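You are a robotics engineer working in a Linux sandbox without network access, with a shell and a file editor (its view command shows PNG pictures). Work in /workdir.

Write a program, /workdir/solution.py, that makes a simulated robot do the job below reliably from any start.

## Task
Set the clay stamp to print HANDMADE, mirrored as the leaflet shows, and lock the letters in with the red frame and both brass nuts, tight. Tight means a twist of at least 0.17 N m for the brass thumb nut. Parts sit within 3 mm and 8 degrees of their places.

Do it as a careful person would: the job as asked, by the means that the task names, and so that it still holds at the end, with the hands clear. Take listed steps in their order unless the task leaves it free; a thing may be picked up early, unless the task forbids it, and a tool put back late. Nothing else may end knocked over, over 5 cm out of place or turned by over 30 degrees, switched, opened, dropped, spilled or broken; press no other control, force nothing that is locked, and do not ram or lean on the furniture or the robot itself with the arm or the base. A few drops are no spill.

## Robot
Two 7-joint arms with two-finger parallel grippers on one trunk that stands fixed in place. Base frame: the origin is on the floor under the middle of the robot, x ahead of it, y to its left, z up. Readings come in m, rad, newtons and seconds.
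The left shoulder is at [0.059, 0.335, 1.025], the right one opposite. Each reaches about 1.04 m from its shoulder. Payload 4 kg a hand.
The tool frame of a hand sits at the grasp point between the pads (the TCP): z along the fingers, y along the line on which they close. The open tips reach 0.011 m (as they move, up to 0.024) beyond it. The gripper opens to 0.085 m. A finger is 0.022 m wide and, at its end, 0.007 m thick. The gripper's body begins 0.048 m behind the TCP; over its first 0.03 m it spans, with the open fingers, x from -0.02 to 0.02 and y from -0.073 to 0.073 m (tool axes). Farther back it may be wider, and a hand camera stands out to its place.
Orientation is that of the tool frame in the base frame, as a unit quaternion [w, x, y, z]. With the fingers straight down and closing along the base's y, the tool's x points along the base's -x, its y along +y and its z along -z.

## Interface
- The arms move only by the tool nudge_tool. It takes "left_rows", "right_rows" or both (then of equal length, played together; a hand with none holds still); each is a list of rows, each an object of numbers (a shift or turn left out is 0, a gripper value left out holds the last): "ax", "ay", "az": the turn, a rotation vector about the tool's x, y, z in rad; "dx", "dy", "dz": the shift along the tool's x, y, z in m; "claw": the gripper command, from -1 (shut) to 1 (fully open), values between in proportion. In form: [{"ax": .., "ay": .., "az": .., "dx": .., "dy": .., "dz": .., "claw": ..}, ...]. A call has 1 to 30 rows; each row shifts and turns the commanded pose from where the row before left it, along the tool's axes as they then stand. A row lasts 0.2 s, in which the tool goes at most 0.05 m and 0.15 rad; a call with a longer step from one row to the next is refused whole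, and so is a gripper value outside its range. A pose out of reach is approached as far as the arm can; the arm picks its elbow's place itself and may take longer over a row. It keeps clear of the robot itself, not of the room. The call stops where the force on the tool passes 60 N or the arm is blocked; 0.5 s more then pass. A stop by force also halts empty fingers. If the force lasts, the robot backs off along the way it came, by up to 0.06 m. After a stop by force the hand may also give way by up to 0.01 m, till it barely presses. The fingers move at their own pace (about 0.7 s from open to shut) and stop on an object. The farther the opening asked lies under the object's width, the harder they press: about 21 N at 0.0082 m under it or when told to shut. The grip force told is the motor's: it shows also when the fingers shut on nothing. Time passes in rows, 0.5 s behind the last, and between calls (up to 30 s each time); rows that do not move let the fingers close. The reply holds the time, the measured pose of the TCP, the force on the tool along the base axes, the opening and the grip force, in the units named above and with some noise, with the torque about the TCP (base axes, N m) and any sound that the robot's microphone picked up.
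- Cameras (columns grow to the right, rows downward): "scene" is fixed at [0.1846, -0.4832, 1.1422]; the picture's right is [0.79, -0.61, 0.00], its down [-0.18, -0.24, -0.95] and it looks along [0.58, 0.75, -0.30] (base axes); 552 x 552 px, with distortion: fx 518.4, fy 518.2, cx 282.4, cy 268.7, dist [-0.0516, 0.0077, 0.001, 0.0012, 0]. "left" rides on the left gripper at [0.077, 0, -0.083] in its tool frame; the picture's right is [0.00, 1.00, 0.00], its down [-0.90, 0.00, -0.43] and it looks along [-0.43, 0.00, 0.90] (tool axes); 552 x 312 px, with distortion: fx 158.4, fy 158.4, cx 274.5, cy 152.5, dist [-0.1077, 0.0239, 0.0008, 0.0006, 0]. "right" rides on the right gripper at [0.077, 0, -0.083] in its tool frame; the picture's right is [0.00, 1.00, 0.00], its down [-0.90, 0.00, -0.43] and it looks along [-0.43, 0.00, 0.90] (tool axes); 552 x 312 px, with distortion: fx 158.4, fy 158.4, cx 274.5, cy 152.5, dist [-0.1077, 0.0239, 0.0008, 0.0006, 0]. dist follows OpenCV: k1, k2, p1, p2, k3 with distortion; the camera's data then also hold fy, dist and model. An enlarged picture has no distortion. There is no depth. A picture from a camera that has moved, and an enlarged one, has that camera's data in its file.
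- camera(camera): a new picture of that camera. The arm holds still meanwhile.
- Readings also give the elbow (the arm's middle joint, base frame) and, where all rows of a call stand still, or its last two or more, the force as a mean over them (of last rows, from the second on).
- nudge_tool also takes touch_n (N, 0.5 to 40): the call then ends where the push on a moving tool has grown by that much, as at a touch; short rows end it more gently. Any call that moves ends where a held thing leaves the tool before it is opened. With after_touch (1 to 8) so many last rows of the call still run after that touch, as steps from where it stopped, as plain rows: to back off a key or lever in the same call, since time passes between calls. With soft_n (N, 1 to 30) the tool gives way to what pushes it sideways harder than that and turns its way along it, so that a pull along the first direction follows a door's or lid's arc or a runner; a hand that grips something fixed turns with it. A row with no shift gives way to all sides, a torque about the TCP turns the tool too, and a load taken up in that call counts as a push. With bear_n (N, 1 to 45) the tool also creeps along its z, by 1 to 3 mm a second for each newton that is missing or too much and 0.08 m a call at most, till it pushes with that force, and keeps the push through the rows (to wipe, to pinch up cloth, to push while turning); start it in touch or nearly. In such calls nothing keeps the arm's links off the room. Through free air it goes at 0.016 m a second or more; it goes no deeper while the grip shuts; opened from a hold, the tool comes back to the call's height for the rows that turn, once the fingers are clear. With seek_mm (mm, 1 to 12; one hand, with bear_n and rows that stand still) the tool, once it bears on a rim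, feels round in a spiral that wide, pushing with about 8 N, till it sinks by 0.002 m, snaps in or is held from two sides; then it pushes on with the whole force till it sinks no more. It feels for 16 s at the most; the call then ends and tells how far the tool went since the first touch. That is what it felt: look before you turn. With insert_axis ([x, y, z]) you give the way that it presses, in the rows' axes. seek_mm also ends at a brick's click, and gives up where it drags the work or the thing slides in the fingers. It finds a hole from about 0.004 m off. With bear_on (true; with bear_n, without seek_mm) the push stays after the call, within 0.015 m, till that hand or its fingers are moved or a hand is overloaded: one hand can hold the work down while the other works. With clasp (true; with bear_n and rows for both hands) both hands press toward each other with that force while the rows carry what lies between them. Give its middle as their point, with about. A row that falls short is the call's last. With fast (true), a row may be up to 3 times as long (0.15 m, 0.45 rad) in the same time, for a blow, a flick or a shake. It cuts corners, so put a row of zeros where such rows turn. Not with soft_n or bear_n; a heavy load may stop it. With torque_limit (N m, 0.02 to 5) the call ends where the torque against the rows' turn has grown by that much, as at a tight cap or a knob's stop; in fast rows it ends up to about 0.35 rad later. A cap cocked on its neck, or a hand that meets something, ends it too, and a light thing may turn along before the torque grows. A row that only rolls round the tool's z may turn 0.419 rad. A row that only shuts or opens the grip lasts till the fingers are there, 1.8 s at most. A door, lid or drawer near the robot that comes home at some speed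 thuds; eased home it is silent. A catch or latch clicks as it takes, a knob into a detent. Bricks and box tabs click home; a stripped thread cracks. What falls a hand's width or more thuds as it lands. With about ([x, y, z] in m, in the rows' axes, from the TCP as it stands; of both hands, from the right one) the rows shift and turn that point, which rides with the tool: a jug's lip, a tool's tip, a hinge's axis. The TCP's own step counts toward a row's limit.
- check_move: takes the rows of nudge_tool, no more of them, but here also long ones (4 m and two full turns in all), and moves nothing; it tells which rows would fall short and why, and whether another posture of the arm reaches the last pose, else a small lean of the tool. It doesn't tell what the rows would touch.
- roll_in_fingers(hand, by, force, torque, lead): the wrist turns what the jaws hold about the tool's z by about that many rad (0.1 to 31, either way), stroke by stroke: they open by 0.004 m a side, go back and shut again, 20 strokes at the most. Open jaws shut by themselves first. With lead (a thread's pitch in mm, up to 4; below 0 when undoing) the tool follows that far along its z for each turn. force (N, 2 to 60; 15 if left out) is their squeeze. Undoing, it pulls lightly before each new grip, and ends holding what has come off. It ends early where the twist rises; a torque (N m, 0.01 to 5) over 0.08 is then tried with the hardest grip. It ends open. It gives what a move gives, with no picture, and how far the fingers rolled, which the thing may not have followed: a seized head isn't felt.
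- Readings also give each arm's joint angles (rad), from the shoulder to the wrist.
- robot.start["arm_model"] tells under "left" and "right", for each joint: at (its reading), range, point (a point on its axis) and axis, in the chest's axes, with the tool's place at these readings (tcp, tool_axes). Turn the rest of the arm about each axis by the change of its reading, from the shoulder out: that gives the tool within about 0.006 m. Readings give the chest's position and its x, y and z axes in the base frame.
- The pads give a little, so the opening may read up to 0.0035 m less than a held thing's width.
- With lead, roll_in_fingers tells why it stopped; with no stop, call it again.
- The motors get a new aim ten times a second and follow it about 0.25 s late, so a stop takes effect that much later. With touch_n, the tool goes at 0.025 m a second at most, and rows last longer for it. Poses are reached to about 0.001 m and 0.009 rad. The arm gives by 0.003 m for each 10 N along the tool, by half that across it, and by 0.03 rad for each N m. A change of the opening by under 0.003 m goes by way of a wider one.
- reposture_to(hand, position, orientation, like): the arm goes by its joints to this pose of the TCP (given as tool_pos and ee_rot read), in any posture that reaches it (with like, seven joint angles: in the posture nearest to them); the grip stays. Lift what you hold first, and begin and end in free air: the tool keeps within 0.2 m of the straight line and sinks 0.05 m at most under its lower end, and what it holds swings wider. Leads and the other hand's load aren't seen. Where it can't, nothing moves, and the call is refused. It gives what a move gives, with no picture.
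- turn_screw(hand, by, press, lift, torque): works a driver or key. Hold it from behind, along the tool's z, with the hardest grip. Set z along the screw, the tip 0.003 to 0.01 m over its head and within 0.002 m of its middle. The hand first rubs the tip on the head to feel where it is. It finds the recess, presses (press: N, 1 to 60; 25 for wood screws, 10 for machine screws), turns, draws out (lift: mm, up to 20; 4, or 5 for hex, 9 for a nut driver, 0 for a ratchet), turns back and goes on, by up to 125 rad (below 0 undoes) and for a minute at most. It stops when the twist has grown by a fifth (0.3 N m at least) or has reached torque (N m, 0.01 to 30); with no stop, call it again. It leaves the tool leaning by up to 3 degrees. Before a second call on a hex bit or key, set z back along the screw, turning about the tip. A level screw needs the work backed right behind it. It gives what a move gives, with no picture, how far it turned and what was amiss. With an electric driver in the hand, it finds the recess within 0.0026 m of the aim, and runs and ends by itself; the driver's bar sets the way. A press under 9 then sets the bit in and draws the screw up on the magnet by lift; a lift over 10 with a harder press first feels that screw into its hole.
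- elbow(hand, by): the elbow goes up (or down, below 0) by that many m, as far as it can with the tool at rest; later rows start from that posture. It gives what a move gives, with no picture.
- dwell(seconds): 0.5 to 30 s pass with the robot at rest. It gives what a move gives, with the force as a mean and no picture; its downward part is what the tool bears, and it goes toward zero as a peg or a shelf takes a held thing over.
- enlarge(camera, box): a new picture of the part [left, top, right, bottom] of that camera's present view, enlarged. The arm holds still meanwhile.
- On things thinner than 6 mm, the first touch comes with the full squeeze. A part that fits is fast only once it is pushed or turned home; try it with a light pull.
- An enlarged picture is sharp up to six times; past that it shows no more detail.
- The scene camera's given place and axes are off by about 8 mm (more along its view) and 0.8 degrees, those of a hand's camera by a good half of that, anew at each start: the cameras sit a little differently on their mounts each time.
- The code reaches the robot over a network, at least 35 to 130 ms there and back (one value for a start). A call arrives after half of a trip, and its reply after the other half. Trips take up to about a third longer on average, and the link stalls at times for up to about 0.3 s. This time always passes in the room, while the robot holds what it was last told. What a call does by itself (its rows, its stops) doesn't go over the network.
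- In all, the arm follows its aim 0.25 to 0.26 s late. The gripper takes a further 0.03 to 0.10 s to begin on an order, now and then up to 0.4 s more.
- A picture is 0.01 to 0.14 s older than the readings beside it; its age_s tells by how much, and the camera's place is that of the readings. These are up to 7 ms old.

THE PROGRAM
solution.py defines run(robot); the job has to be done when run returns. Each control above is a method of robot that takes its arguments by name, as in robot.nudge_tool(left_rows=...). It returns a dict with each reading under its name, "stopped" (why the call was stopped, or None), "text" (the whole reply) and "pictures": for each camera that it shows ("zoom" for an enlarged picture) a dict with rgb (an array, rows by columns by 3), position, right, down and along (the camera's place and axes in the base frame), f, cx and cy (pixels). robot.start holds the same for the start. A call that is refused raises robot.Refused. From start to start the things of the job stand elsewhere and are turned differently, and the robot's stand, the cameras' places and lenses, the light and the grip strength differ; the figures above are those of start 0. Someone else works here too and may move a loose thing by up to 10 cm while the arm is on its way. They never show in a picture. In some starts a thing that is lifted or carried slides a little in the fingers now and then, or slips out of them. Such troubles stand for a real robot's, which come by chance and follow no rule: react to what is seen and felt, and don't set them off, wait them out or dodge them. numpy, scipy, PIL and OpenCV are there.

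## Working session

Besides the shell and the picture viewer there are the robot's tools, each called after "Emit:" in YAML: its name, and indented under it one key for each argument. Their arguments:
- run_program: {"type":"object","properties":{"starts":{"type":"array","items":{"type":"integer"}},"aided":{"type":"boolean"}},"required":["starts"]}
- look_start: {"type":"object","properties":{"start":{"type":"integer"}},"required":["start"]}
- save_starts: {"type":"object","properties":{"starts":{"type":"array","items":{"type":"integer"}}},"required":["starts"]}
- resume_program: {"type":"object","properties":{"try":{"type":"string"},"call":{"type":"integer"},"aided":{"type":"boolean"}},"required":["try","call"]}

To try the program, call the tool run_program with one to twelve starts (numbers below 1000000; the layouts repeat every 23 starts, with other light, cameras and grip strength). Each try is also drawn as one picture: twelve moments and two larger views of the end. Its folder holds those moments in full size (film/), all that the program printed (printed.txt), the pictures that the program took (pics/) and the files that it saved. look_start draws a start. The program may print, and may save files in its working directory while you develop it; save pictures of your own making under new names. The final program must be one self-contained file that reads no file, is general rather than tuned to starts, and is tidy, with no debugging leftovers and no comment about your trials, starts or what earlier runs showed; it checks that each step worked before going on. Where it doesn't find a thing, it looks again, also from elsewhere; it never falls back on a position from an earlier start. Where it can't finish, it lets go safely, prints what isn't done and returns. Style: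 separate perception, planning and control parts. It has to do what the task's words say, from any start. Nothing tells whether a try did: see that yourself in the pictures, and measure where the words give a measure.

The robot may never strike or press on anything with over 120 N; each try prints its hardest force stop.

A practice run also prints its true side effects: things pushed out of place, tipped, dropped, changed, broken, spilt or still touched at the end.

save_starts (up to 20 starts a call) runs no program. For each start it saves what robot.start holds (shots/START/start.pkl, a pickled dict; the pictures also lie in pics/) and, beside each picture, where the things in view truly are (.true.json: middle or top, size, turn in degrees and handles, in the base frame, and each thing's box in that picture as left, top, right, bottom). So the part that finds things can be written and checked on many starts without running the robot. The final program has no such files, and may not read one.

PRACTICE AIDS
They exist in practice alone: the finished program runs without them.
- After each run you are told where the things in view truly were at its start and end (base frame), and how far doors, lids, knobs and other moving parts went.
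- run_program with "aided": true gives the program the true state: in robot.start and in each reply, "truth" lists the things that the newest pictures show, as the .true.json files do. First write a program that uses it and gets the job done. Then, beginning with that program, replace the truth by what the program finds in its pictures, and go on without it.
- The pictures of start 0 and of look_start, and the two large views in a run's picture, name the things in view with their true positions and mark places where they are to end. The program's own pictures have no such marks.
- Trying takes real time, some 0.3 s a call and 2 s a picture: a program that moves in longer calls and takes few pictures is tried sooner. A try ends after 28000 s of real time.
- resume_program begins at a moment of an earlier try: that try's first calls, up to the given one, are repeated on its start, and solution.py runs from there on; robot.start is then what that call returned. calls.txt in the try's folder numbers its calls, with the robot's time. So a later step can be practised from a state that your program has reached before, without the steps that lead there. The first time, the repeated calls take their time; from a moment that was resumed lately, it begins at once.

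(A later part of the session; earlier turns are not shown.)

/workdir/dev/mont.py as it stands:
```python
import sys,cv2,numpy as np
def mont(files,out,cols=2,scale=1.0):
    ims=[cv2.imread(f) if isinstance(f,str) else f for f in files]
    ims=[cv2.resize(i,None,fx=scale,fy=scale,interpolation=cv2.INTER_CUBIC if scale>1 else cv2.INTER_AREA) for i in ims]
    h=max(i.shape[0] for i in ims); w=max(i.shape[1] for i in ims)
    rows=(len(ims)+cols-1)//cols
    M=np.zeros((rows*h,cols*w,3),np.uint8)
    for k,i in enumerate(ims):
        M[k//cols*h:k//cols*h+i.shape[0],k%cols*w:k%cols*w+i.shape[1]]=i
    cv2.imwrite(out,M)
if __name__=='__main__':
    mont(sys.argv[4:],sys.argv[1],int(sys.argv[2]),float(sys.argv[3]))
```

View /tmp/m.png

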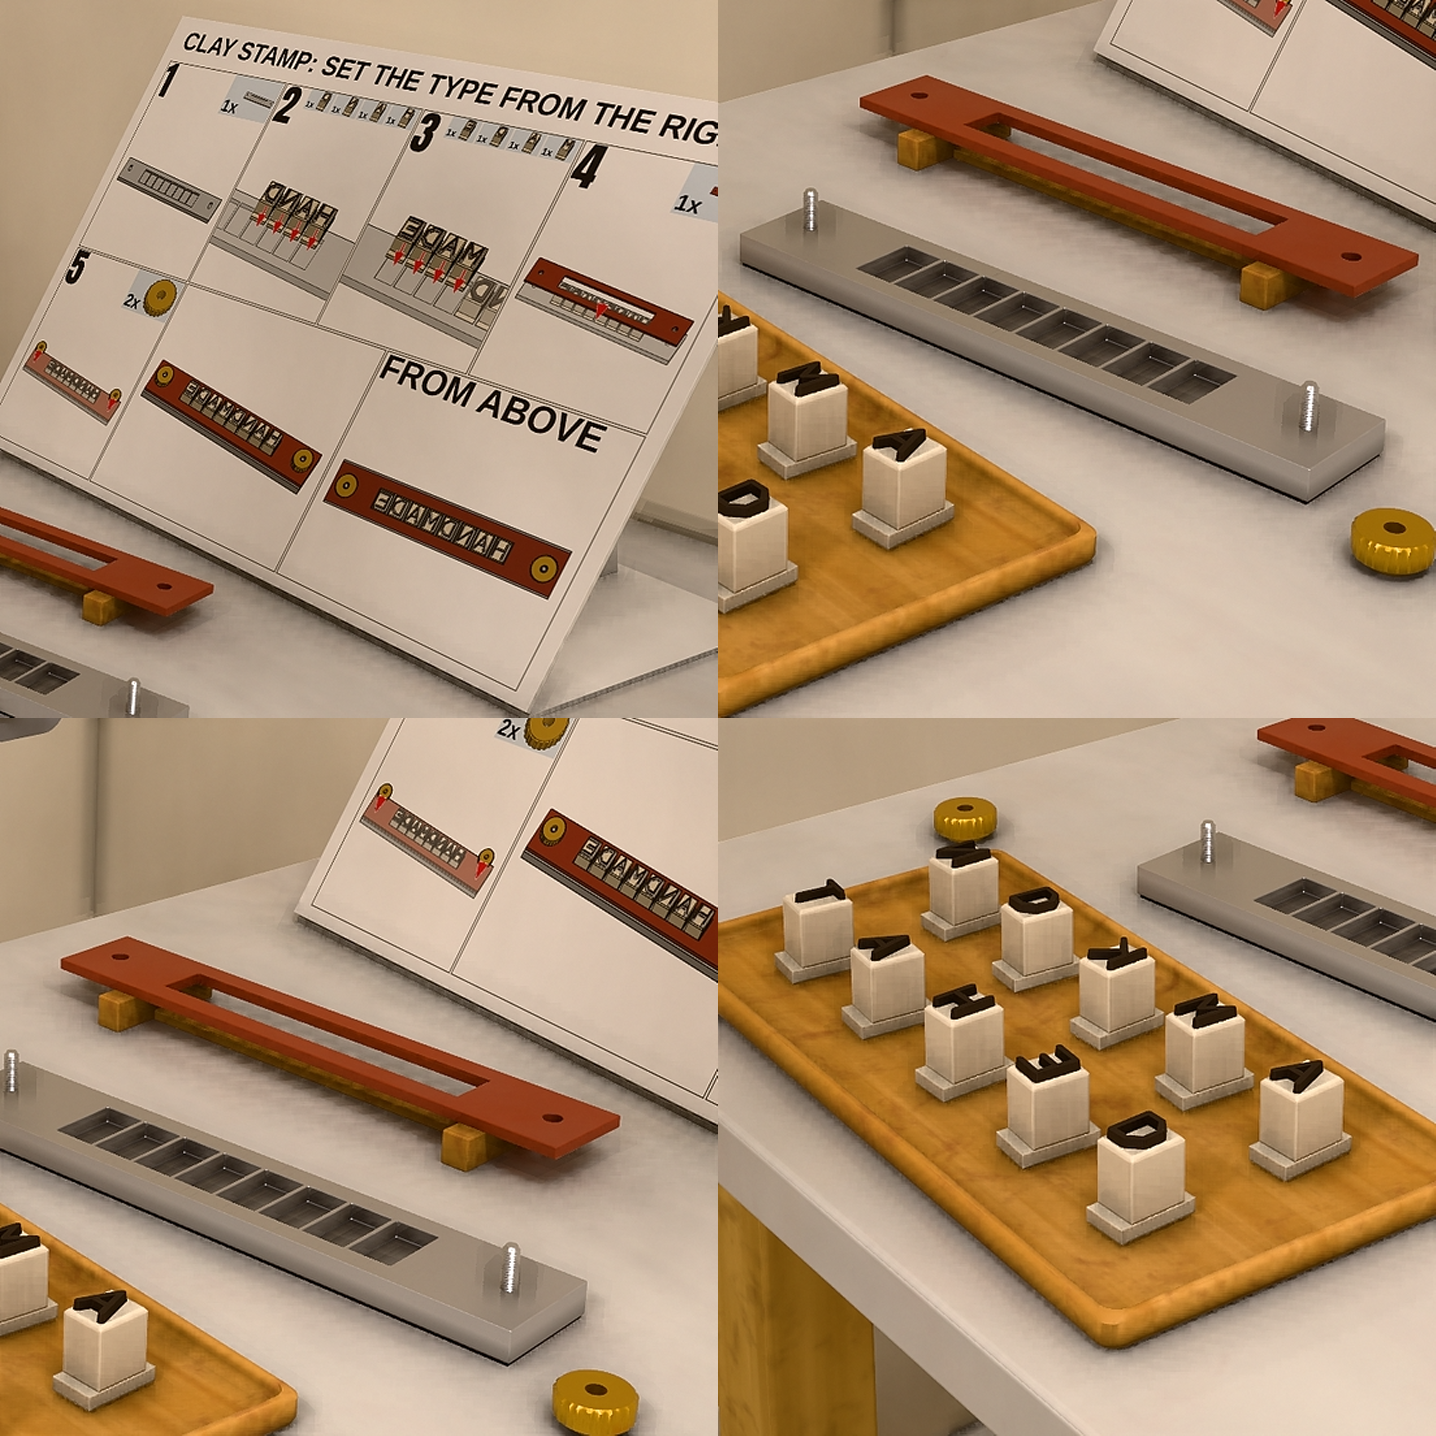

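View /tmp/m2.png

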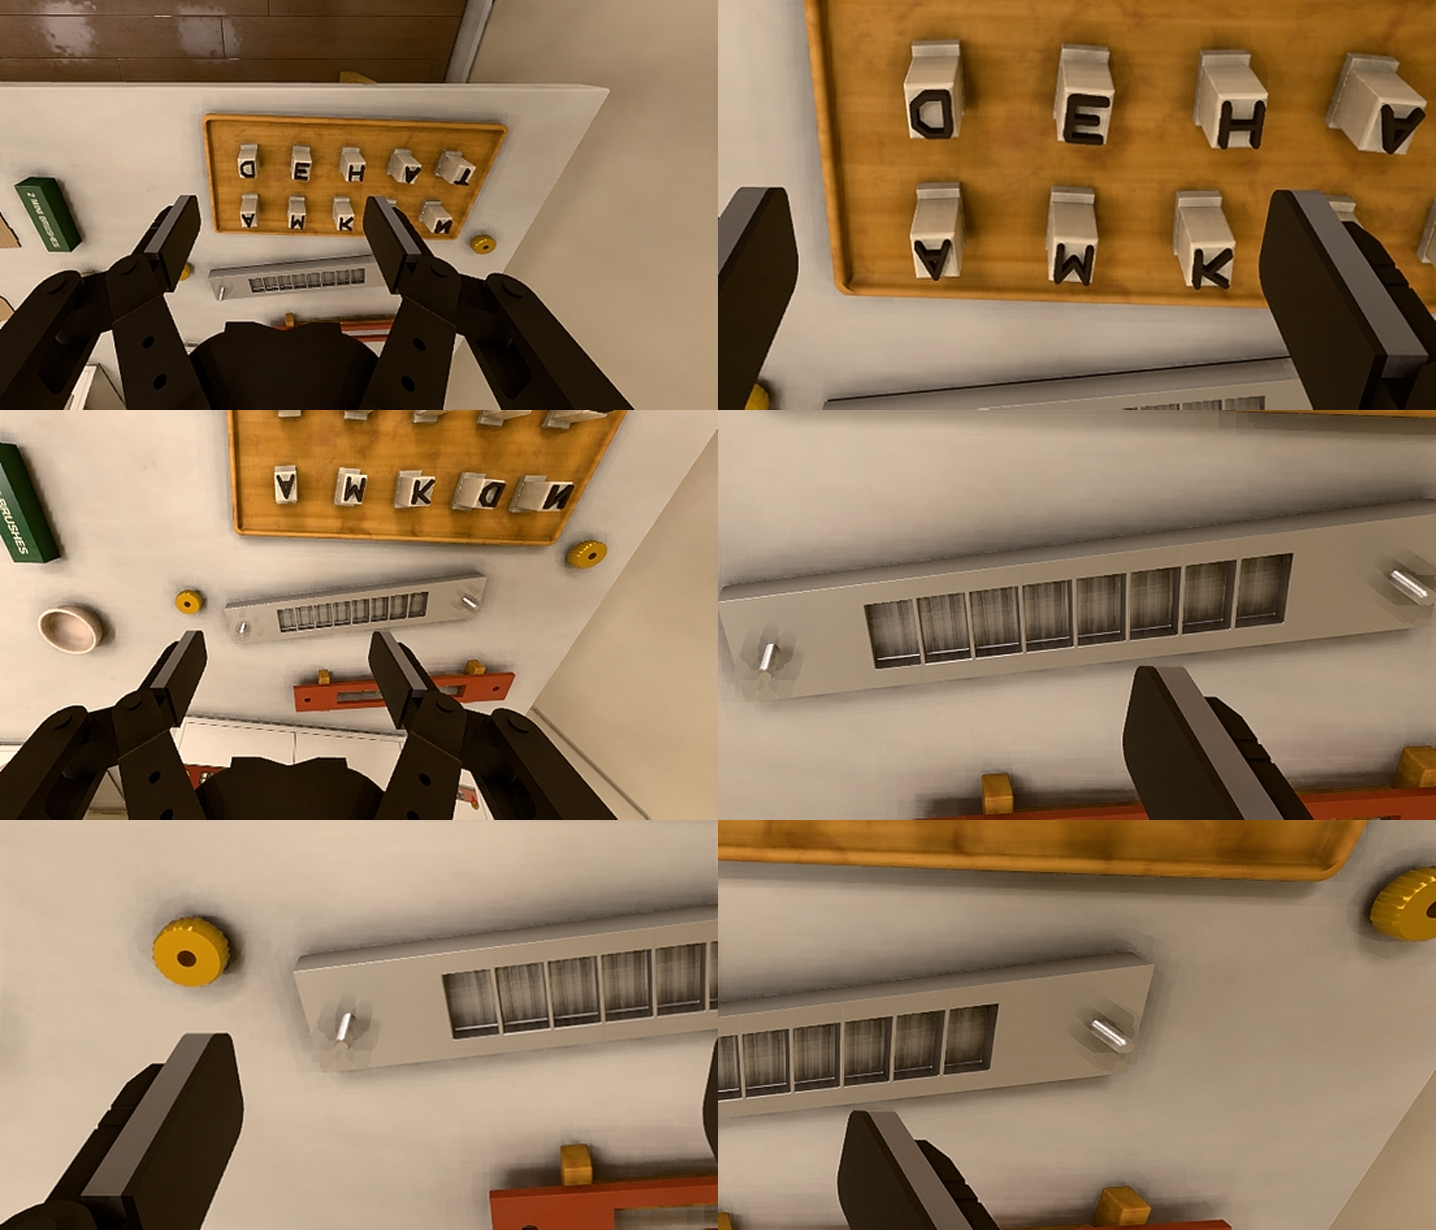

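```bash
cd /workdir; cat > dev/base.py <<'EOF'
import numpy as np, cv2, pickle
from scipy.spatial.transform import Rotation as Rot
D=np.radians
def quat_R(q): return Rot.from_quat([q[1],q[2],q[3],q[0]]).as_matrix()
def Rz(a): return Rot.from_rotvec([0,0,a]).as_matrix()
def Ry(a): return Rot.from_rotvec([0,a,0]).as_matrix()
def Rx(a): return Rot.from_rotvec([a,0,0]).as_matrix()
def toolR(a,lean,roll=0.):
    return Rz(a)@Rx(roll)@Ry(-lean)@np.diag([1.,-1.,-1.])
class Arm:
    def __init__(s,robot,side):
        s.r=robot; s.side=side; s.last=robot.start
        s.p=np.array(robot.start[side+'_tool_pos']); s.o=np.array([-np.pi,0,0]); s.verbose=True
    def meas(s):
        return np.array(s.last[s.side+'_tool_pos']), quat_R(s.last[s.side+'_ee_rot'])
    def rows(s,p,o,step=0.045,turn=0.13):
        n=max(1,int(np.ceil(np.linalg.norm(p-s.p)/step)),int(np.ceil(np.abs(o-s.o).sum()/turn)))
        out=[]
        for i in range(n):
            Ri=toolR(*(s.o+(o-s.o)*i/n)); Rj=toolR(*(s.o+(o-s.o)*(i+1)/n))
            d=Ri.T@(p-s.p)/n; rv=Rot.from_matrix(Ri.T@Rj).as_rotvec()
            out.append(dict(dx=float(d[0]),dy=float(d[1]),dz=float(d[2]),ax=float(rv[0]),ay=float(rv[1]),az=float(rv[2])))
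        return out
    def send(s,rows,**kw):
        for i in range(0,len(rows),30):
            s.last=s.r.nudge_tool(**{s.side+'_rows':rows[i:i+30]},**kw)
            if s.last['stopped']: print('stopped',s.last['stopped']); break
        return s.last
    def report(s,tag=''):
        r=s.last; mp,mR=s.meas()
        extra=[k for k in r if not k.startswith(('left_','right_','chest','time_s','stopped','text','truth','pictures'))]
        print(s.side[0],tag,s.p.round(4),np.degrees(s.o).round(0),'e',((mp-s.p)*1e3).round(1),'r',(Rot.from_matrix(mR@toolR(*s.o).T).as_rotvec()*1e3).round(0),'t',r['time_s'],'F',r[s.side+'_ft_force'],'T',r[s.side+'_wrist_torque'],'w',r[s.side+'_gripper_width'],r[s.side+'_grip_force'],'q',np.round(r[s.side+'_joint angles'],2),[(k,r[k]) for k in extra])
    def go(s,p,o=None,claw=None,step=0.045,hold=0,**kw):
        p=np.array(p,float); o=s.o if o is None else np.radians(np.r_[o,0,0][:3])
        rows=s.rows(p,o,step)
        if claw is not None: rows[0]['claw']=claw
        rows+=[{'dx':0.}]*hold
        r=s.send(rows,**kw)
        s.p,s.o=p,o
        if s.verbose: s.report('go')
        if r['stopped']: s.p=s.meas()[0]
        return r
    def claw(s,c):
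        r=s.send([{'claw':c}]); s.report('claw'); return r
def proj(pic,P):
    d=np.atleast_2d(P)-pic['position']
    x=d@pic['right'];y=d@pic['down'];z=d@pic['along']
    x=x/z;y=y/z
    if pic.get('dist') is not None:
        k1,k2,p1,p2,k3=pic['dist']; r2=x*x+y*y; g=1+k1*r2+k2*r2*r2+k3*r2**3
        x,y=x*g+2*p1*x*y+p2*(r2+2*x*x), y*g+p1*(r2+2*y*y)+2*p2*x*y
    return np.c_[pic['cx']+pic['f']*x,pic['cy']+pic.get('fy',pic['f'])*y]
def campic(arm):
    p,R=arm.meas(); c=arm.r.start['pictures'][arm.side]
    s_,c_=np.sin(D(25.5)),np.cos(D(25.5))
    return dict(c,position=p+R@[0.077,0,-0.083],right=R@[0,1,0],down=R@[-c_,0,-s_],along=R@[-s_,0,c_])
SHOTS=[]
def zoom(arm,P,mag,tag=''):
    u,v=proj(campic(arm),P)[0]
    w,h=276/mag,156/mag
    u=np.clip(u,w,552-w); v=np.clip(v,h,312-h)
    r=arm.r.enlarge(camera=arm.side,box=[int(u-w),int(v-h),int(u+w),int(v+h)])
    z=r['pictures']['zoom']
    SHOTS.append(dict(z,tag=tag,tcp=arm.meas(),truth=r.get('truth'),width=arm.last[arm.side+'_gripper_width']))
    return z
def save(): pickle.dump(SHOTS,open('shots.pkl','wb'))
EOF
cat dev/base.py > solution.py; cat >> solution.py <<'EOF'

def run(robot):
    L=Arm(robot,'left'); R=Arm(robot,'right')
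    R.go([0.33,-0.25,1.05])
    L.go([0.60,0.12,0.95],[-90,25.5])
    zoom(L,[0.68,0.1,0.75],1.5,'over')
    L.go([0.62,0.12,0.95],[0,25.5])
    robot.camera(camera='left')
    zoom(L,[0.68,0.1,0.75],1.5,'over')
    for a in (0,-45,-90):
        L.go([0.60,0.115,0.83],[a,25.5]); zoom(L,[0.595,0.115,0.775],1.6,'tray')
    for x in (0.565,0.625):
        for y in (0.015,0.065,0.115,0.165,0.215):
            L.go([x,y+0.034,0.81],[-90,25.5]); zoom(L,[x,y,0.775],6,'blk')
    L.go([0.625,0.115,0.81],[-90,25.5]); zoom(L,[0.625,0.115,0.765],5,'blkside'); zoom(L,[0.625,0.015,0.765],6,'blkside'); zoom(L,[0.565,0.015,0.765],6,'blkside')
    L.go([0.742,0.11,0.81],[-90,25.5]); zoom(L,[0.742,0.081,0.752],2,'holder');zoom(L,[0.742,0.081,0.752],6,'holder');zoom(L,[0.625,0.114,0.76],6,'blkside')
    for i in range(3): L.go(L.p,hold=2)
    for d in (0.0003,0.0003,0.0003,-0.0003,-0.0003,-0.0003): L.go(L.p+[d,d,d])
    L.go([0.757,0.01,0.81],[-45,25.5]); zoom(L,[0.757,-0.023,0.76],5,'stud')
    L.go([0.71,0.081,0.83],[0,25.5]); zoom(L,[0.742,0.081,0.752],1.3,'holder');zoom(L,[0.742,0.081,0.752],6,'holder');zoom(L,[0.757,-0.023,0.76],6,'stud');zoom(L,[0.727,0.185,0.76],6,'stud')
    L.go([0.82,0.153,0.83],[0,25.5]); zoom(L,[0.854,0.153,0.759],1.3,'frame');zoom(L,[0.854,0.153,0.759],6,'frame');zoom(L,[0.863,0.05,0.759],5,'frame');zoom(L,[0.845,0.255,0.759],5,'frame')
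    L.go([0.70,0.153,0.81],[0,25.5]); zoom(L,[0.854,0.153,0.759],2.5,'frame')
    L.go([0.65,0.294,0.80],[0,25.5]); zoom(L,[0.681,0.294,0.75],6,'nut'); zoom(L,[0.727,0.185,0.76],6,'stud')
    L.go([0.60,0.12,0.83],[90,25.5]); zoom(L,[0.595,0.115,0.775],1.6,'tray')
    L.go([0.60,0.12,0.90],[45,5]); zoom(L,[0.595,0.115,0.775],2,'tray')
    save()
EOF
```

```text
(no output)
```

Emit:
run_program:
  starts: [0]
  aided: true

```text
start 0: the program ran to its end; ended at 53 s after 70 calls; force stops 0; side effects: none; picture: runs/005_start0/film.png
truly, at the start (base frame, m): type holder middle [0.742, 0.081, 0.755], turned -82.0 degrees; letter h block middle [0.565, 0.116, 0.76], turned -89.0 degrees; letter a block middle [0.567, 0.166, 0.76], turned -96.0 degrees; letter n block middle [0.629, 0.214, 0.76], turned -90.0 degrees; letter d block middle [0.562, 0.016, 0.76], turned 92.0 degrees; letter m block middle [0.624, 0.064, 0.76], turned -94.0 degrees; letter a block middle [0.622, 0.014, 0.76], turned -87.0 degrees; letter d block middle [0.627, 0.164, 0.76], turned 85.0 degrees; letter e block middle [0.564, 0.066, 0.76], turned -95.0 degrees; clamp frame middle [0.854, 0.153, 0.756], turned -85.0 degrees; brass thumb nut middle [0.681, 0.294, 0.746], turned -80.0 degrees; brass thumb nut middle [0.734, -0.086, 0.746], turned -65.0 degrees; letter t block middle [0.569, 0.216, 0.76], turned -97.0 degrees; brush carton middle [0.64, -0.218, 0.749], turned -2.0 degrees; letter k block middle [0.625, 0.114, 0.76], turned -88.0 degrees; type tray middle [0.595, 0.115, 0.745], turned -92.0 degrees
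truly, at the end (base frame, m): type holder middle [0.742, 0.081, 0.755], turned -82.0 degrees; letter h block middle [0.565, 0.116, 0.76], turned -89.0 degrees; letter a block middle [0.567, 0.166, 0.76], turned -96.0 degrees; letter n block middle [0.629, 0.214, 0.76], turned -90.0 degrees; letter d block middle [0.562, 0.016, 0.76], turned 92.0 degrees; letter m block middle [0.624, 0.064, 0.76], turned -94.0 degrees; letter a block middle [0.622, 0.014, 0.76], turned -87.0 degrees; letter d block middle [0.627, 0.164, 0.76], turned 85.0 degrees; letter e block middle [0.564, 0.066, 0.76], turned -95.0 degrees; clamp frame middle [0.854, 0.153, 0.756], turned -85.0 degrees; brass thumb nut middle [0.681, 0.294, 0.746], turned -80.0 degrees; brass thumb nut middle [0.734, -0.086, 0.746], turned -65.0 degrees; letter k block middle [0.625, 0.114, 0.76], turned -88.0 degrees; type tray middle [0.595, 0.115, 0.745], turned -92.0 degrees; letter t block middle [0.569, 0.216, 0.76], turned -97.0 degrees; frame rest middle [0.854, 0.153, 0.747], turned -85.0 degrees
truly, parts that move: brown mailer left front ear turns from 90 (shut) to 0 (open) degrees: -0 at the start, -0 to -0 on the way, -0 at the end
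.8106] [-90.  26.   0.] e [-0.1  0.6  0.1] r [-3. -0. -0.] t 35.9 F [-0.4, 0.0, 0.4] T [-0.01, -0.02, 0.01] w 0.0849 0.1 q [-0.04  1.24 -0.61  0.69  0.14  1.2   1.37] [("left joints allow a turn about the tool's z of", [1.92, -4.712])]
l go [0.7423 0.1103 0.8103] [-90.  26.   0.] e [-0.8  0.3  0.3] r [-3. -0. -0.] t 36.7 F [-0.5, -0.4, -0.9] T [-0.02, 0.02, -0.02] w 0.0849 0.0 q [-0.04  1.24 -0.61  0.7   0.14  1.19  1.36] [("left joints allow a turn about the tool's z of", [1.92, -4.712])]
l go [0.742 0.11  0.81 ] [-90.  26.   0.] e [-0.5  0.7  0.7] r [-3. -0. -0.] t 37.5 F [-0.3, 0.1, -0.4] T [0.03, -0.01, 0.02] w 0.0849 0.1 q [-0.04  1.24 -0.61  0.7   0.14  1.2   1.36] [("left joints allow a turn about the tool's z of", [1.92, -4.712])]
l go [0.757 0.01  0.81 ] [-45.  26.   0.] e [-0.9  0.3  1.2] r [-2. -1.  2.] t 39.6 F [-0.4, 0.1, 0.0] T [0.01, 0.01, -0.01] w 0.0849 0.0 q [ 0.24  1.06 -0.27  1.    0.08  0.68  0.4 ] [("left joints allow a turn about the tool's z of", [3.142, -4.014])]
l go [0.71  0.081 0.83 ] [ 0. 26.  0.] e [-0.2  1.2 -0.2] r [ 1. -3. -4.] t 41.8 F [-0.6, -0.2, 0.5] T [0.01, 0.04, -0.02] w 0.0849 0.1 q [ 0.58  0.87  0.26  1.36 -0.01  0.52 -0.44] [("left joints allow a turn about the tool's z of", [4.189, -3.316])]
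l go [0.82  0.153 0.83 ] [ 0. 26.  0.] e [ 0.2  0.5 -0.6] r [-2.  1. -2.] t 43.4 F [0.1, -1.0, 0.1] T [0.09, 0.01, 0.04] w 0.0849 0.0 q [ 0.34  1.04  0.16  0.95 -0.04  0.73 -0.26] [("left joints allow a turn about the tool's z of", [3.84, -3.142])]
l go [0.7   0.153 0.81 ] [ 0. 26.  0.] e [-1.5  0.1  1. ] r [-2. -5. -2.] t 45.1 F [-0.4, -0.3, -0.3] T [0.0, 0.01, 0.01] w 0.0849 0.0 q [ 0.46  0.83  0.21  1.53 -0.01  0.37 -0.33] [("left joints allow a turn about the tool's z of", [4.189, -3.491])]
l go [0.65  0.294 0.8  ] [ 0. 26.  0.] e [ 0.8 -0.8 -1.6] r [-2. -3. -2.] t 46.7 F [-0.5, 0.2, -0.7] T [-0.01, -0.01, -0.03] w 0.0849 0.1 q [ 0.1   0.73  0.04  1.81  0.04  0.15 -0.11] [("left joints allow a turn about the tool's z of", [4.189, -4.189])]
l go [0.6  0.12 0.83] [90. 26.  0.] e [-0.2  0.4  0. ] r [ 6. -1.  3.] t 50.0 F [-0.5, 0.0, 0.2] T [0.0, 0.03, 0.0] w 0.0849 0.0 q [ 0.92  1.14  0.93  1.03 -0.4   1.39 -1.8 ] [("left joints allow a turn about the tool's z of", [5.411, -1.396])]
l go [0.6  0.12 0.9 ] [45.  5.  0.] e [-0.3  1.   0.7] r [0. 1. 4.] t 52.5 F [0.0, -0.3, 0.5] T [-0.01, -0.02, 0.06] w 0.0849 0.0 q [ 0.75  0.79  0.66  1.28 -0.41  1.17 -0.89] [("left joints allow a turn about the tool's z of", [4.712, -2.443])]
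```

```bash
cd /workdir; cut -c1-185 runs/005_start0/printed.txt | sed -n '1,3p;16,30p'; ls runs/005_start0; python3 -c "
import pickle,sys,cv2
sys.path.insert(0,'dev')
from mont import mont
S=pickle.load(open('runs/005_start0/shots.pkl','rb'))
print([(i,s['tag'],s['f']) for i,s in enumerate(S)])
im=lambda i:cv2.putText(S[i]['rgb'][...,::-1].copy(),str(i),(5,20),0,0.7,(0,0,255),2)
mont([im(i) for i in range(0,15)],'/tmp/m.png',3,1)
mont([im(i) for i in range(15,len(S))],'/tmp/m2.png',3,1)
"
```

```text
r go [ 0.33 -0.25  1.05] [-180.    0.    0.] e [-0.3  0.2 -2.5] r [ 4. -4. -0.] t 1.6 F [0.3, -1.2, 0.0] T [0.05, -0.01, -0.02] w 0.0853 0.1 q [-0.26 -0.04 -0.51  1.89 -0.02  1.28  2.9 
l go [0.6  0.12 0.95] [-90.  26.   0.] e [0.4 0.9 0.1] r [ 1. -2. -1.] t 5.4 F [0.6, -0.5, 0.4] T [0.01, 0.0, -0.01] w 0.0849 0.0 q [ 0.02  0.67 -0.21  1.32 -0.34  1.09  1.54] [("left j
l go [0.62 0.12 0.95] [ 0. 26.  0.] e [ 0.3 -1.1  0.5] r [-2. -3. -0.] t 8.8 F [-0.4, -0.3, 0.8] T [0.01, -0.01, 0.0] w 0.0849 0.1 q [ 0.84  0.55  0.6   1.62 -0.23  0.63 -0.22] [("left 
l go [0.625 0.249 0.81 ] [-90.  26.   0.] e [ 0.3  0.2 -1.3] r [-6. -0. -0.] t 26.0 F [0.1, -0.4, 0.1] T [0.01, 0.03, -0.02] w 0.0849 0.1 q [-0.44  1.01 -0.68  1.36  0.14  0.91  1.51] [
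l go [0.625 0.115 0.81 ] [-90.  26.   0.] e [-2.  -2.  -0.6] r [0. 0. 1.] t 27.2 F [0.3, 0.5, -0.4] T [-0.03, 0.02, -0.05] w 0.0849 0.1 q [-0.18  1.   -0.65  1.36  0.13  0.81  1.3 ] [("
l go [0.742 0.11  0.81 ] [-90.  26.   0.] e [-2.3  1.  -2.5] r [-3.  2. -2.] t 28.7 F [-1.2, 0.9, 0.0] T [0.04, 0.0, -0.03] w 0.0849 0.0 q [-0.04  1.24 -0.61  0.7   0.14  1.19  1.37] [(
l go [0.742 0.11  0.81 ] [-90.  26.   0.] e [-2.5  1.1 -2.2] r [-3. -0. -0.] t 30.1 F [-0.3, -0.2, 0.2] T [-0.01, -0.01, -0.01] w 0.0849 0.1 q [-0.05  1.24 -0.61  0.72  0.14  1.18  1.36
l go [0.742 0.11  0.81 ] [-90.  26.   0.] e [-2.5  1.1 -2.4] r [-3. -0. -0.] t 31.3 F [-0.3, -0.5, 0.6] T [0.01, 0.0, 0.0] w 0.0849 0.1 q [-0.05  1.24 -0.61  0.72  0.14  1.18  1.36] [("
l go [0.742 0.11  0.81 ] [-90.  26.   0.] e [-2.5  1.1 -2.3] r [-3. -0. -0.] t 32.5 F [0.2, -0.5, -0.8] T [0.03, 0.02, 0.05] w 0.0849 0.2 q [-0.05  1.24 -0.61  0.72  0.14  1.18  1.36] [
l go [0.7423 0.1103 0.8103] [-90.  26.   0.] e [-0.3  0.1 -1.6] r [-3. -0. -0.] t 33.3 F [0.6, 0.3, 0.2] T [-0.01, -0.02, -0.01] w 0.0849 0.0 q [-0.04  1.24 -0.61  0.7   0.14  1.19  1.3
l go [0.7426 0.1106 0.8106] [-90.  26.   0.] e [-0.2  0.8 -1. ] r [-3. -0. -0.] t 34.3 F [0.2, -0.6, -0.1] T [0.01, 0.02, -0.01] w 0.0849 0.0 q [-0.04  1.24 -0.61  0.69  0.14  1.2   1.3
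l go [0.7429 0.1109 0.8109] [-90.  26.   0.] e [-0.4  0.3 -0.3] r [-3. -0. -0.] t 35.1 F [0.1, 0.2, 0.5] T [0.0, -0.02, 0.0] w 0.0849 0.0 q [-0.04  1.24 -0.61  0.69  0.14  1.2   1.37] [
l go [0.7426 0.1106 0.8106] [-90.  26.   0.] e [-0.1  0.6  0.1] r [-3. -0. -0.] t 35.9 F [-0.4, 0.0, 0.4] T [-0.01, -0.02, 0.01] w 0.0849 0.1 q [-0.04  1.24 -0.61  0.69  0.14  1.2   1.3
l go [0.7423 0.1103 0.8103] [-90.  26.   0.] e [-0.8  0.3  0.3] r [-3. -0. -0.] t 36.7 F [-0.5, -0.4, -0.9] T [-0.02, 0.02, -0.02] w 0.0849 0.0 q [-0.04  1.24 -0.61  0.7   0.14  1.19  1
l go [0.742 0.11  0.81 ] [-90.  26.   0.] e [-0.5  0.7  0.7] r [-3. -0. -0.] t 37.5 F [-0.3, 0.1, -0.4] T [0.03, -0.01, 0.02] w 0.0849 0.1 q [-0.04  1.24 -0.61  0.7   0.14  1.2   1.36] 
l go [0.757 0.01  0.81 ] [-45.  26.   0.] e [-0.9  0.3  1.2] r [-2. -1.  2.] t 39.6 F [-0.4, 0.1, 0.0] T [0.01, 0.01, -0.01] w 0.0849 0.0 q [ 0.24  1.06 -0.27  1.    0.08  0.68  0.4 ] [
l go [0.71  0.081 0.83 ] [ 0. 26.  0.] e [-0.2  1.2 -0.2] r [ 1. -3. -4.] t 41.8 F [-0.6, -0.2, 0.5] T [0.01, 0.04, -0.02] w 0.0849 0.1 q [ 0.58  0.87  0.26  1.36 -0.01  0.52 -0.44] [("
l go [0.82  0.153 0.83 ] [ 0. 26.  0.] e [ 0.2  0.5 -0.6] r [-2.  1. -2.] t 43.4 F [0.1, -1.0, 0.1] T [0.09, 0.01, 0.04] w 0.0849 0.0 q [ 0.34  1.04  0.16  0.95 -0.04  0.73 -0.26] [("le
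calls.txt
film
film.png
pics
printed.txt
shots.pkl
solution.py
[(0, 'over', 210.0), (1, 'over', 208.8), (2, 'tray', 223.4), (3, 'tray', 223.4), (4, 'tray', 223.3), (5, 'blk', 938.2), (6, 'blk', 938.2), (7, 'blk', 939.7), (8, 'blk', 938.2), (9, 'blk', 939.7), (10, 'blk', 938.2), (11, 'blk', 939.7), (12, 'blk', 939.7), (13, 'blk', 939.7), (14, 'blk', 939.7), (15, 'blkside', 770.1), (16, 'blkside', 886.7), (17, 'blkside', 840.4), (18, 'holder', 286.3), (19, 'holder', 938.2), (20, 'blkside', 809.0), (21, 'stud', 767.8), (22, 'holder', 181.2), (23, 'holder', 939.7), (24, 'stud', 847.1), (25, 'stud', 845.9), (26, 'frame', 180.8), (27, 'frame', 939.7), (28, 'frame', 703.4), (29, 'frame', 707.6), (30, 'frame', 343.7), (31, 'nut', 938.2), (32, 'stud', 802.4), (33, 'tray', 223.4), (34, 'tray', 285.8)]
```

View /tmp/m.png

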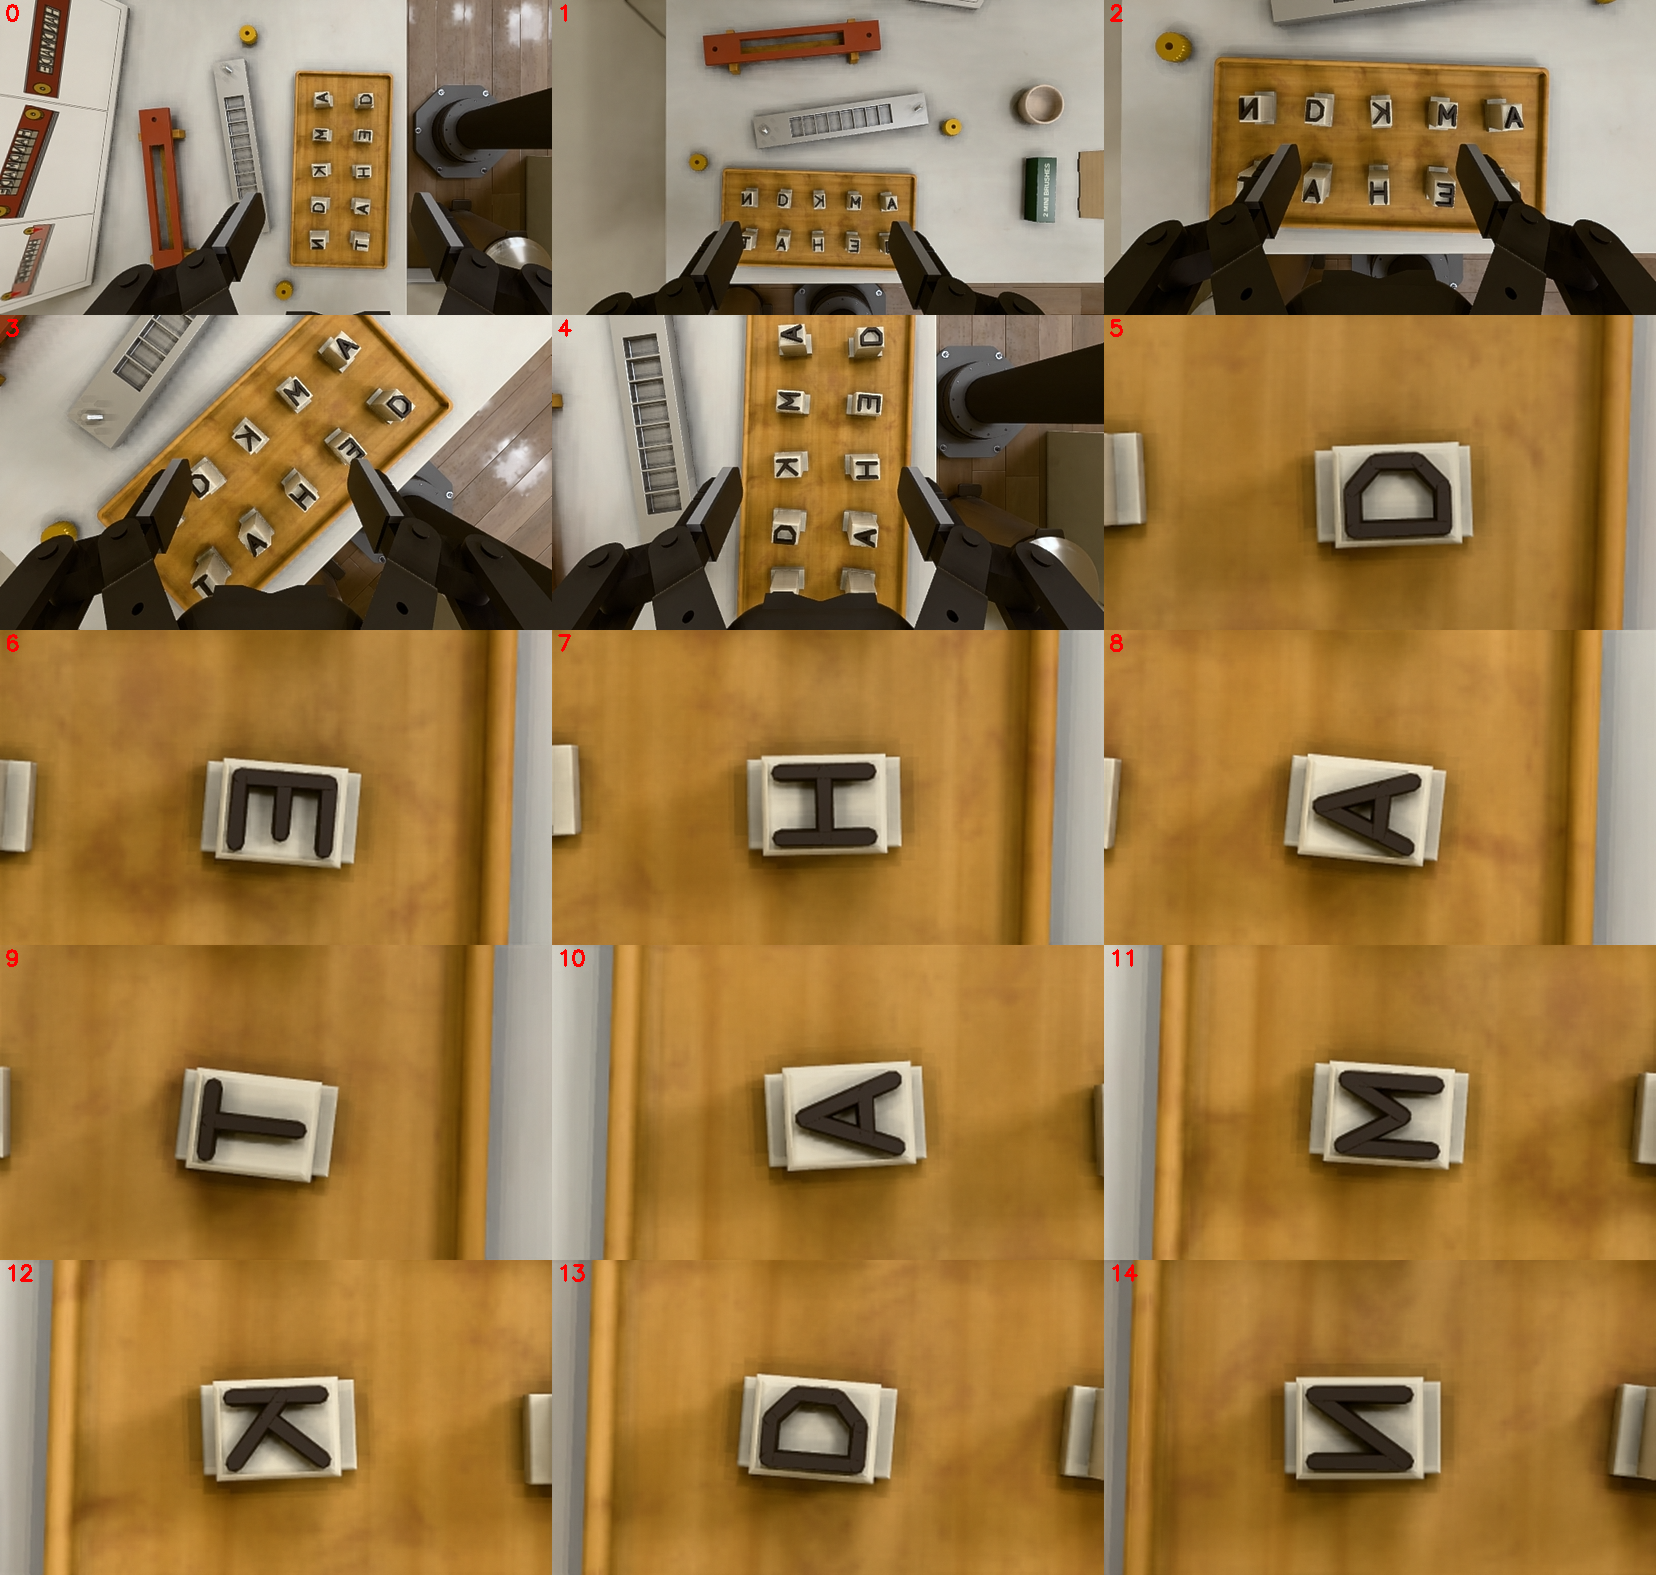

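View /tmp/m2.png

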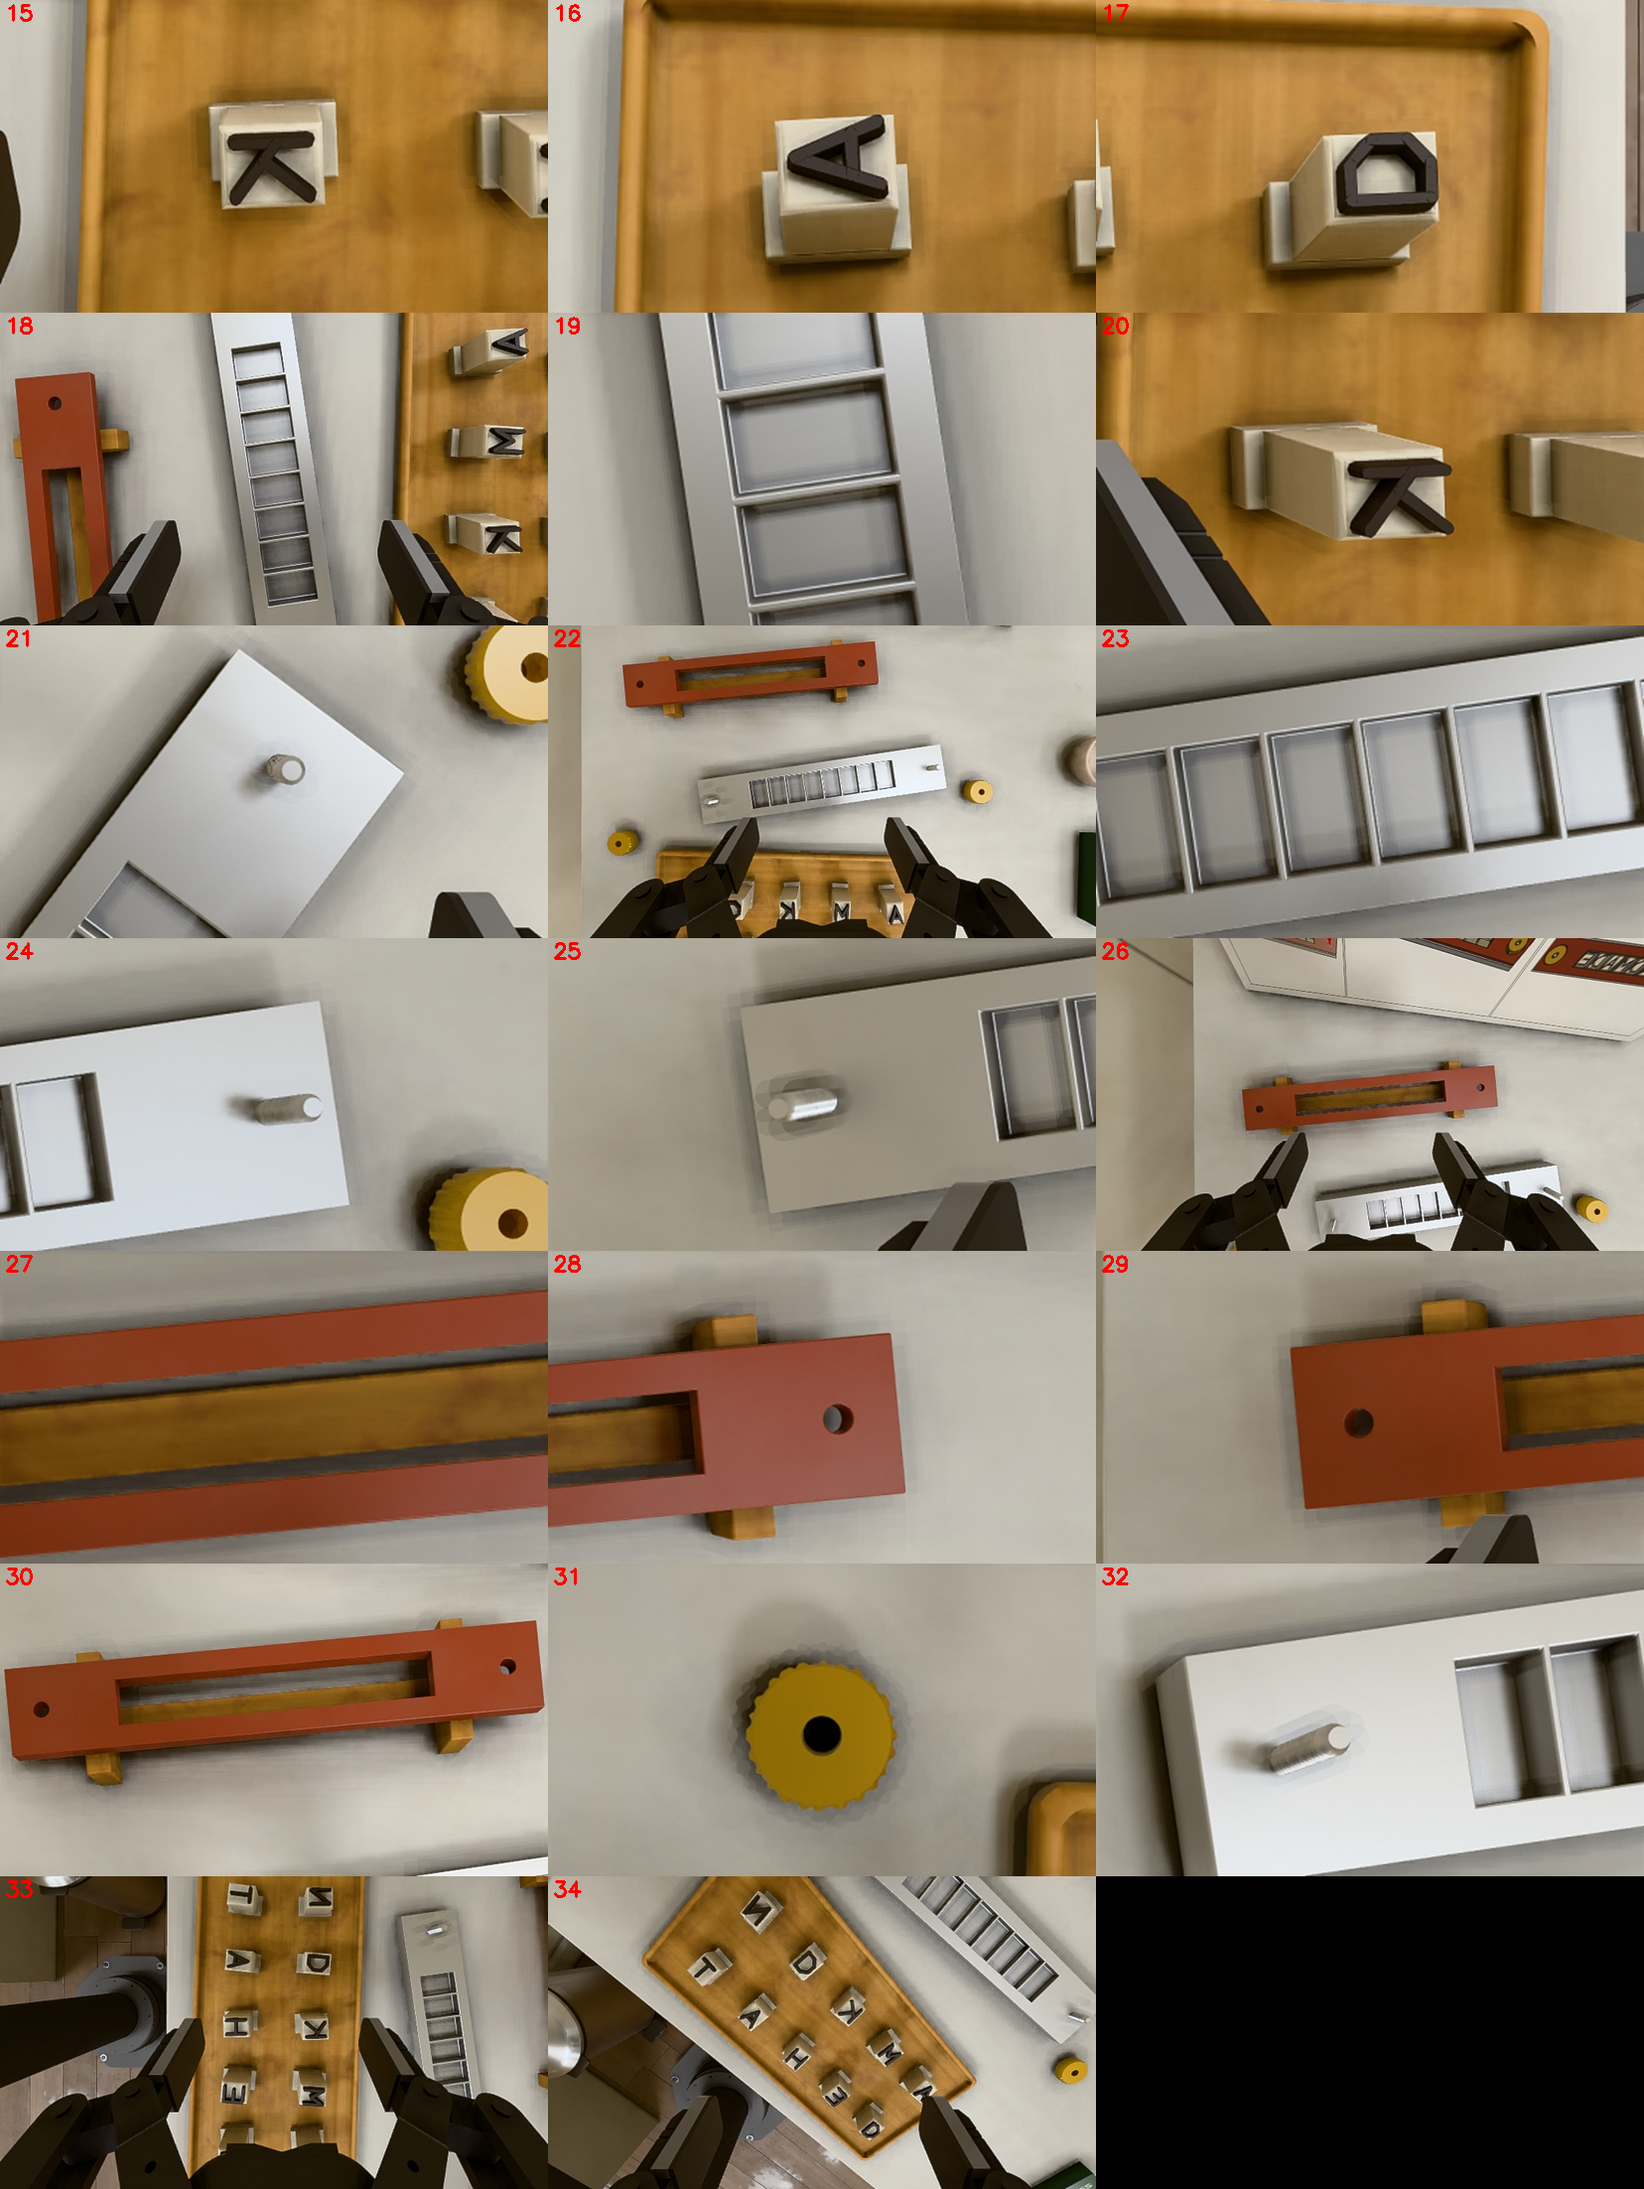

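```bash
cd /workdir; cat > dev/look1.py <<'EOF'
import pickle,sys,cv2,numpy as np
sys.path.insert(0,'dev')
from base import *
from mont import mont
S=pickle.load(open('runs/005_start0/shots.pkl','rb'))
def rect(pic,c,yaw,half,res):
    n=int(2*half[0]/res),int(2*half[1]/res)
    u,v=np.meshgrid((np.arange(n[0])+.5)*res-half[0],half[1]-(np.arange(n[1])+.5)*res)
    P=np.c_[u.ravel(),v.ravel(),0*u.ravel()]@Rz(yaw).T+c
    q=proj(pic,P).astype(np.float32)-0.5
    return cv2.remap(pic['rgb'],q[:,0].reshape(u.shape),q[:,1].reshape(u.shape),cv2.INTER_CUBIC)
T=[t for t in S[0]['truth'] if 'letter' in t['name']]
ims=[]
k=5
for x in (0.565,0.625):
  for y in (0.015,0.065,0.115,0.165,0.215):
    t=min(T,key=lambda t:np.hypot(t['centre'][0]-x,t['centre'][1]-y))
    c=np.array(t['centre'][:2]+[0.776]); yaw=D(t['yaw'])
    im=rect(S[k],c,yaw,(0.02,0.02),0.0001)
    m=(im.astype(int).sum(2)<260).astype(np.uint8); ys,xs=np.nonzero(m)
    off=np.array([(xs.min()+xs.max()+1)/2*1e-4-.02,.02-(ys.min()+ys.max()+1)/2*1e-4,0])
    print(t['name'],(Rz(yaw)@off*1e3).round(1),(xs.max()-xs.min()+1)/10,(ys.max()-ys.min()+1)/10)
    im=rect(S[k],c+Rz(yaw)@off,yaw,(0.009,0.012),0.00005)
    for i in range(0,im.shape[1],20): im[::4,i]=(0,255,0) if i!=180 else (255,0,0)
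    for i in range(0,im.shape[0],20): im[i,::4]=(0,255,0) if i!=240 else (255,0,0)
    ims.append(im[...,::-1].copy()); k+=1
mont(ims,'/tmp/m.png',5,1)
EOF
python3 dev/look1.py
```

```text
letter d block [2.6 5.2 0. ] 28.7 31.9
letter e block [4.3 5.  0. ] 26.9 32.4
letter h block [1.1 5.3 0. ] 25.2 27.0
letter a block [2.  6.6 0. ] 26.5 27.0
letter t block [-0.4  0.   0. ] 40.0 29.0
letter a block [1.8 6.4 0. ] 27.5 25.5
letter m block [-2.3  5.4  0. ] 26.6 34.7
letter k block [1.8 5.7 0. ] 25.0 26.6
letter d block [1.5 6.8 0. ] 26.2 26.9
letter n block [2.6 0.  0. ] 40.0 34.2
```

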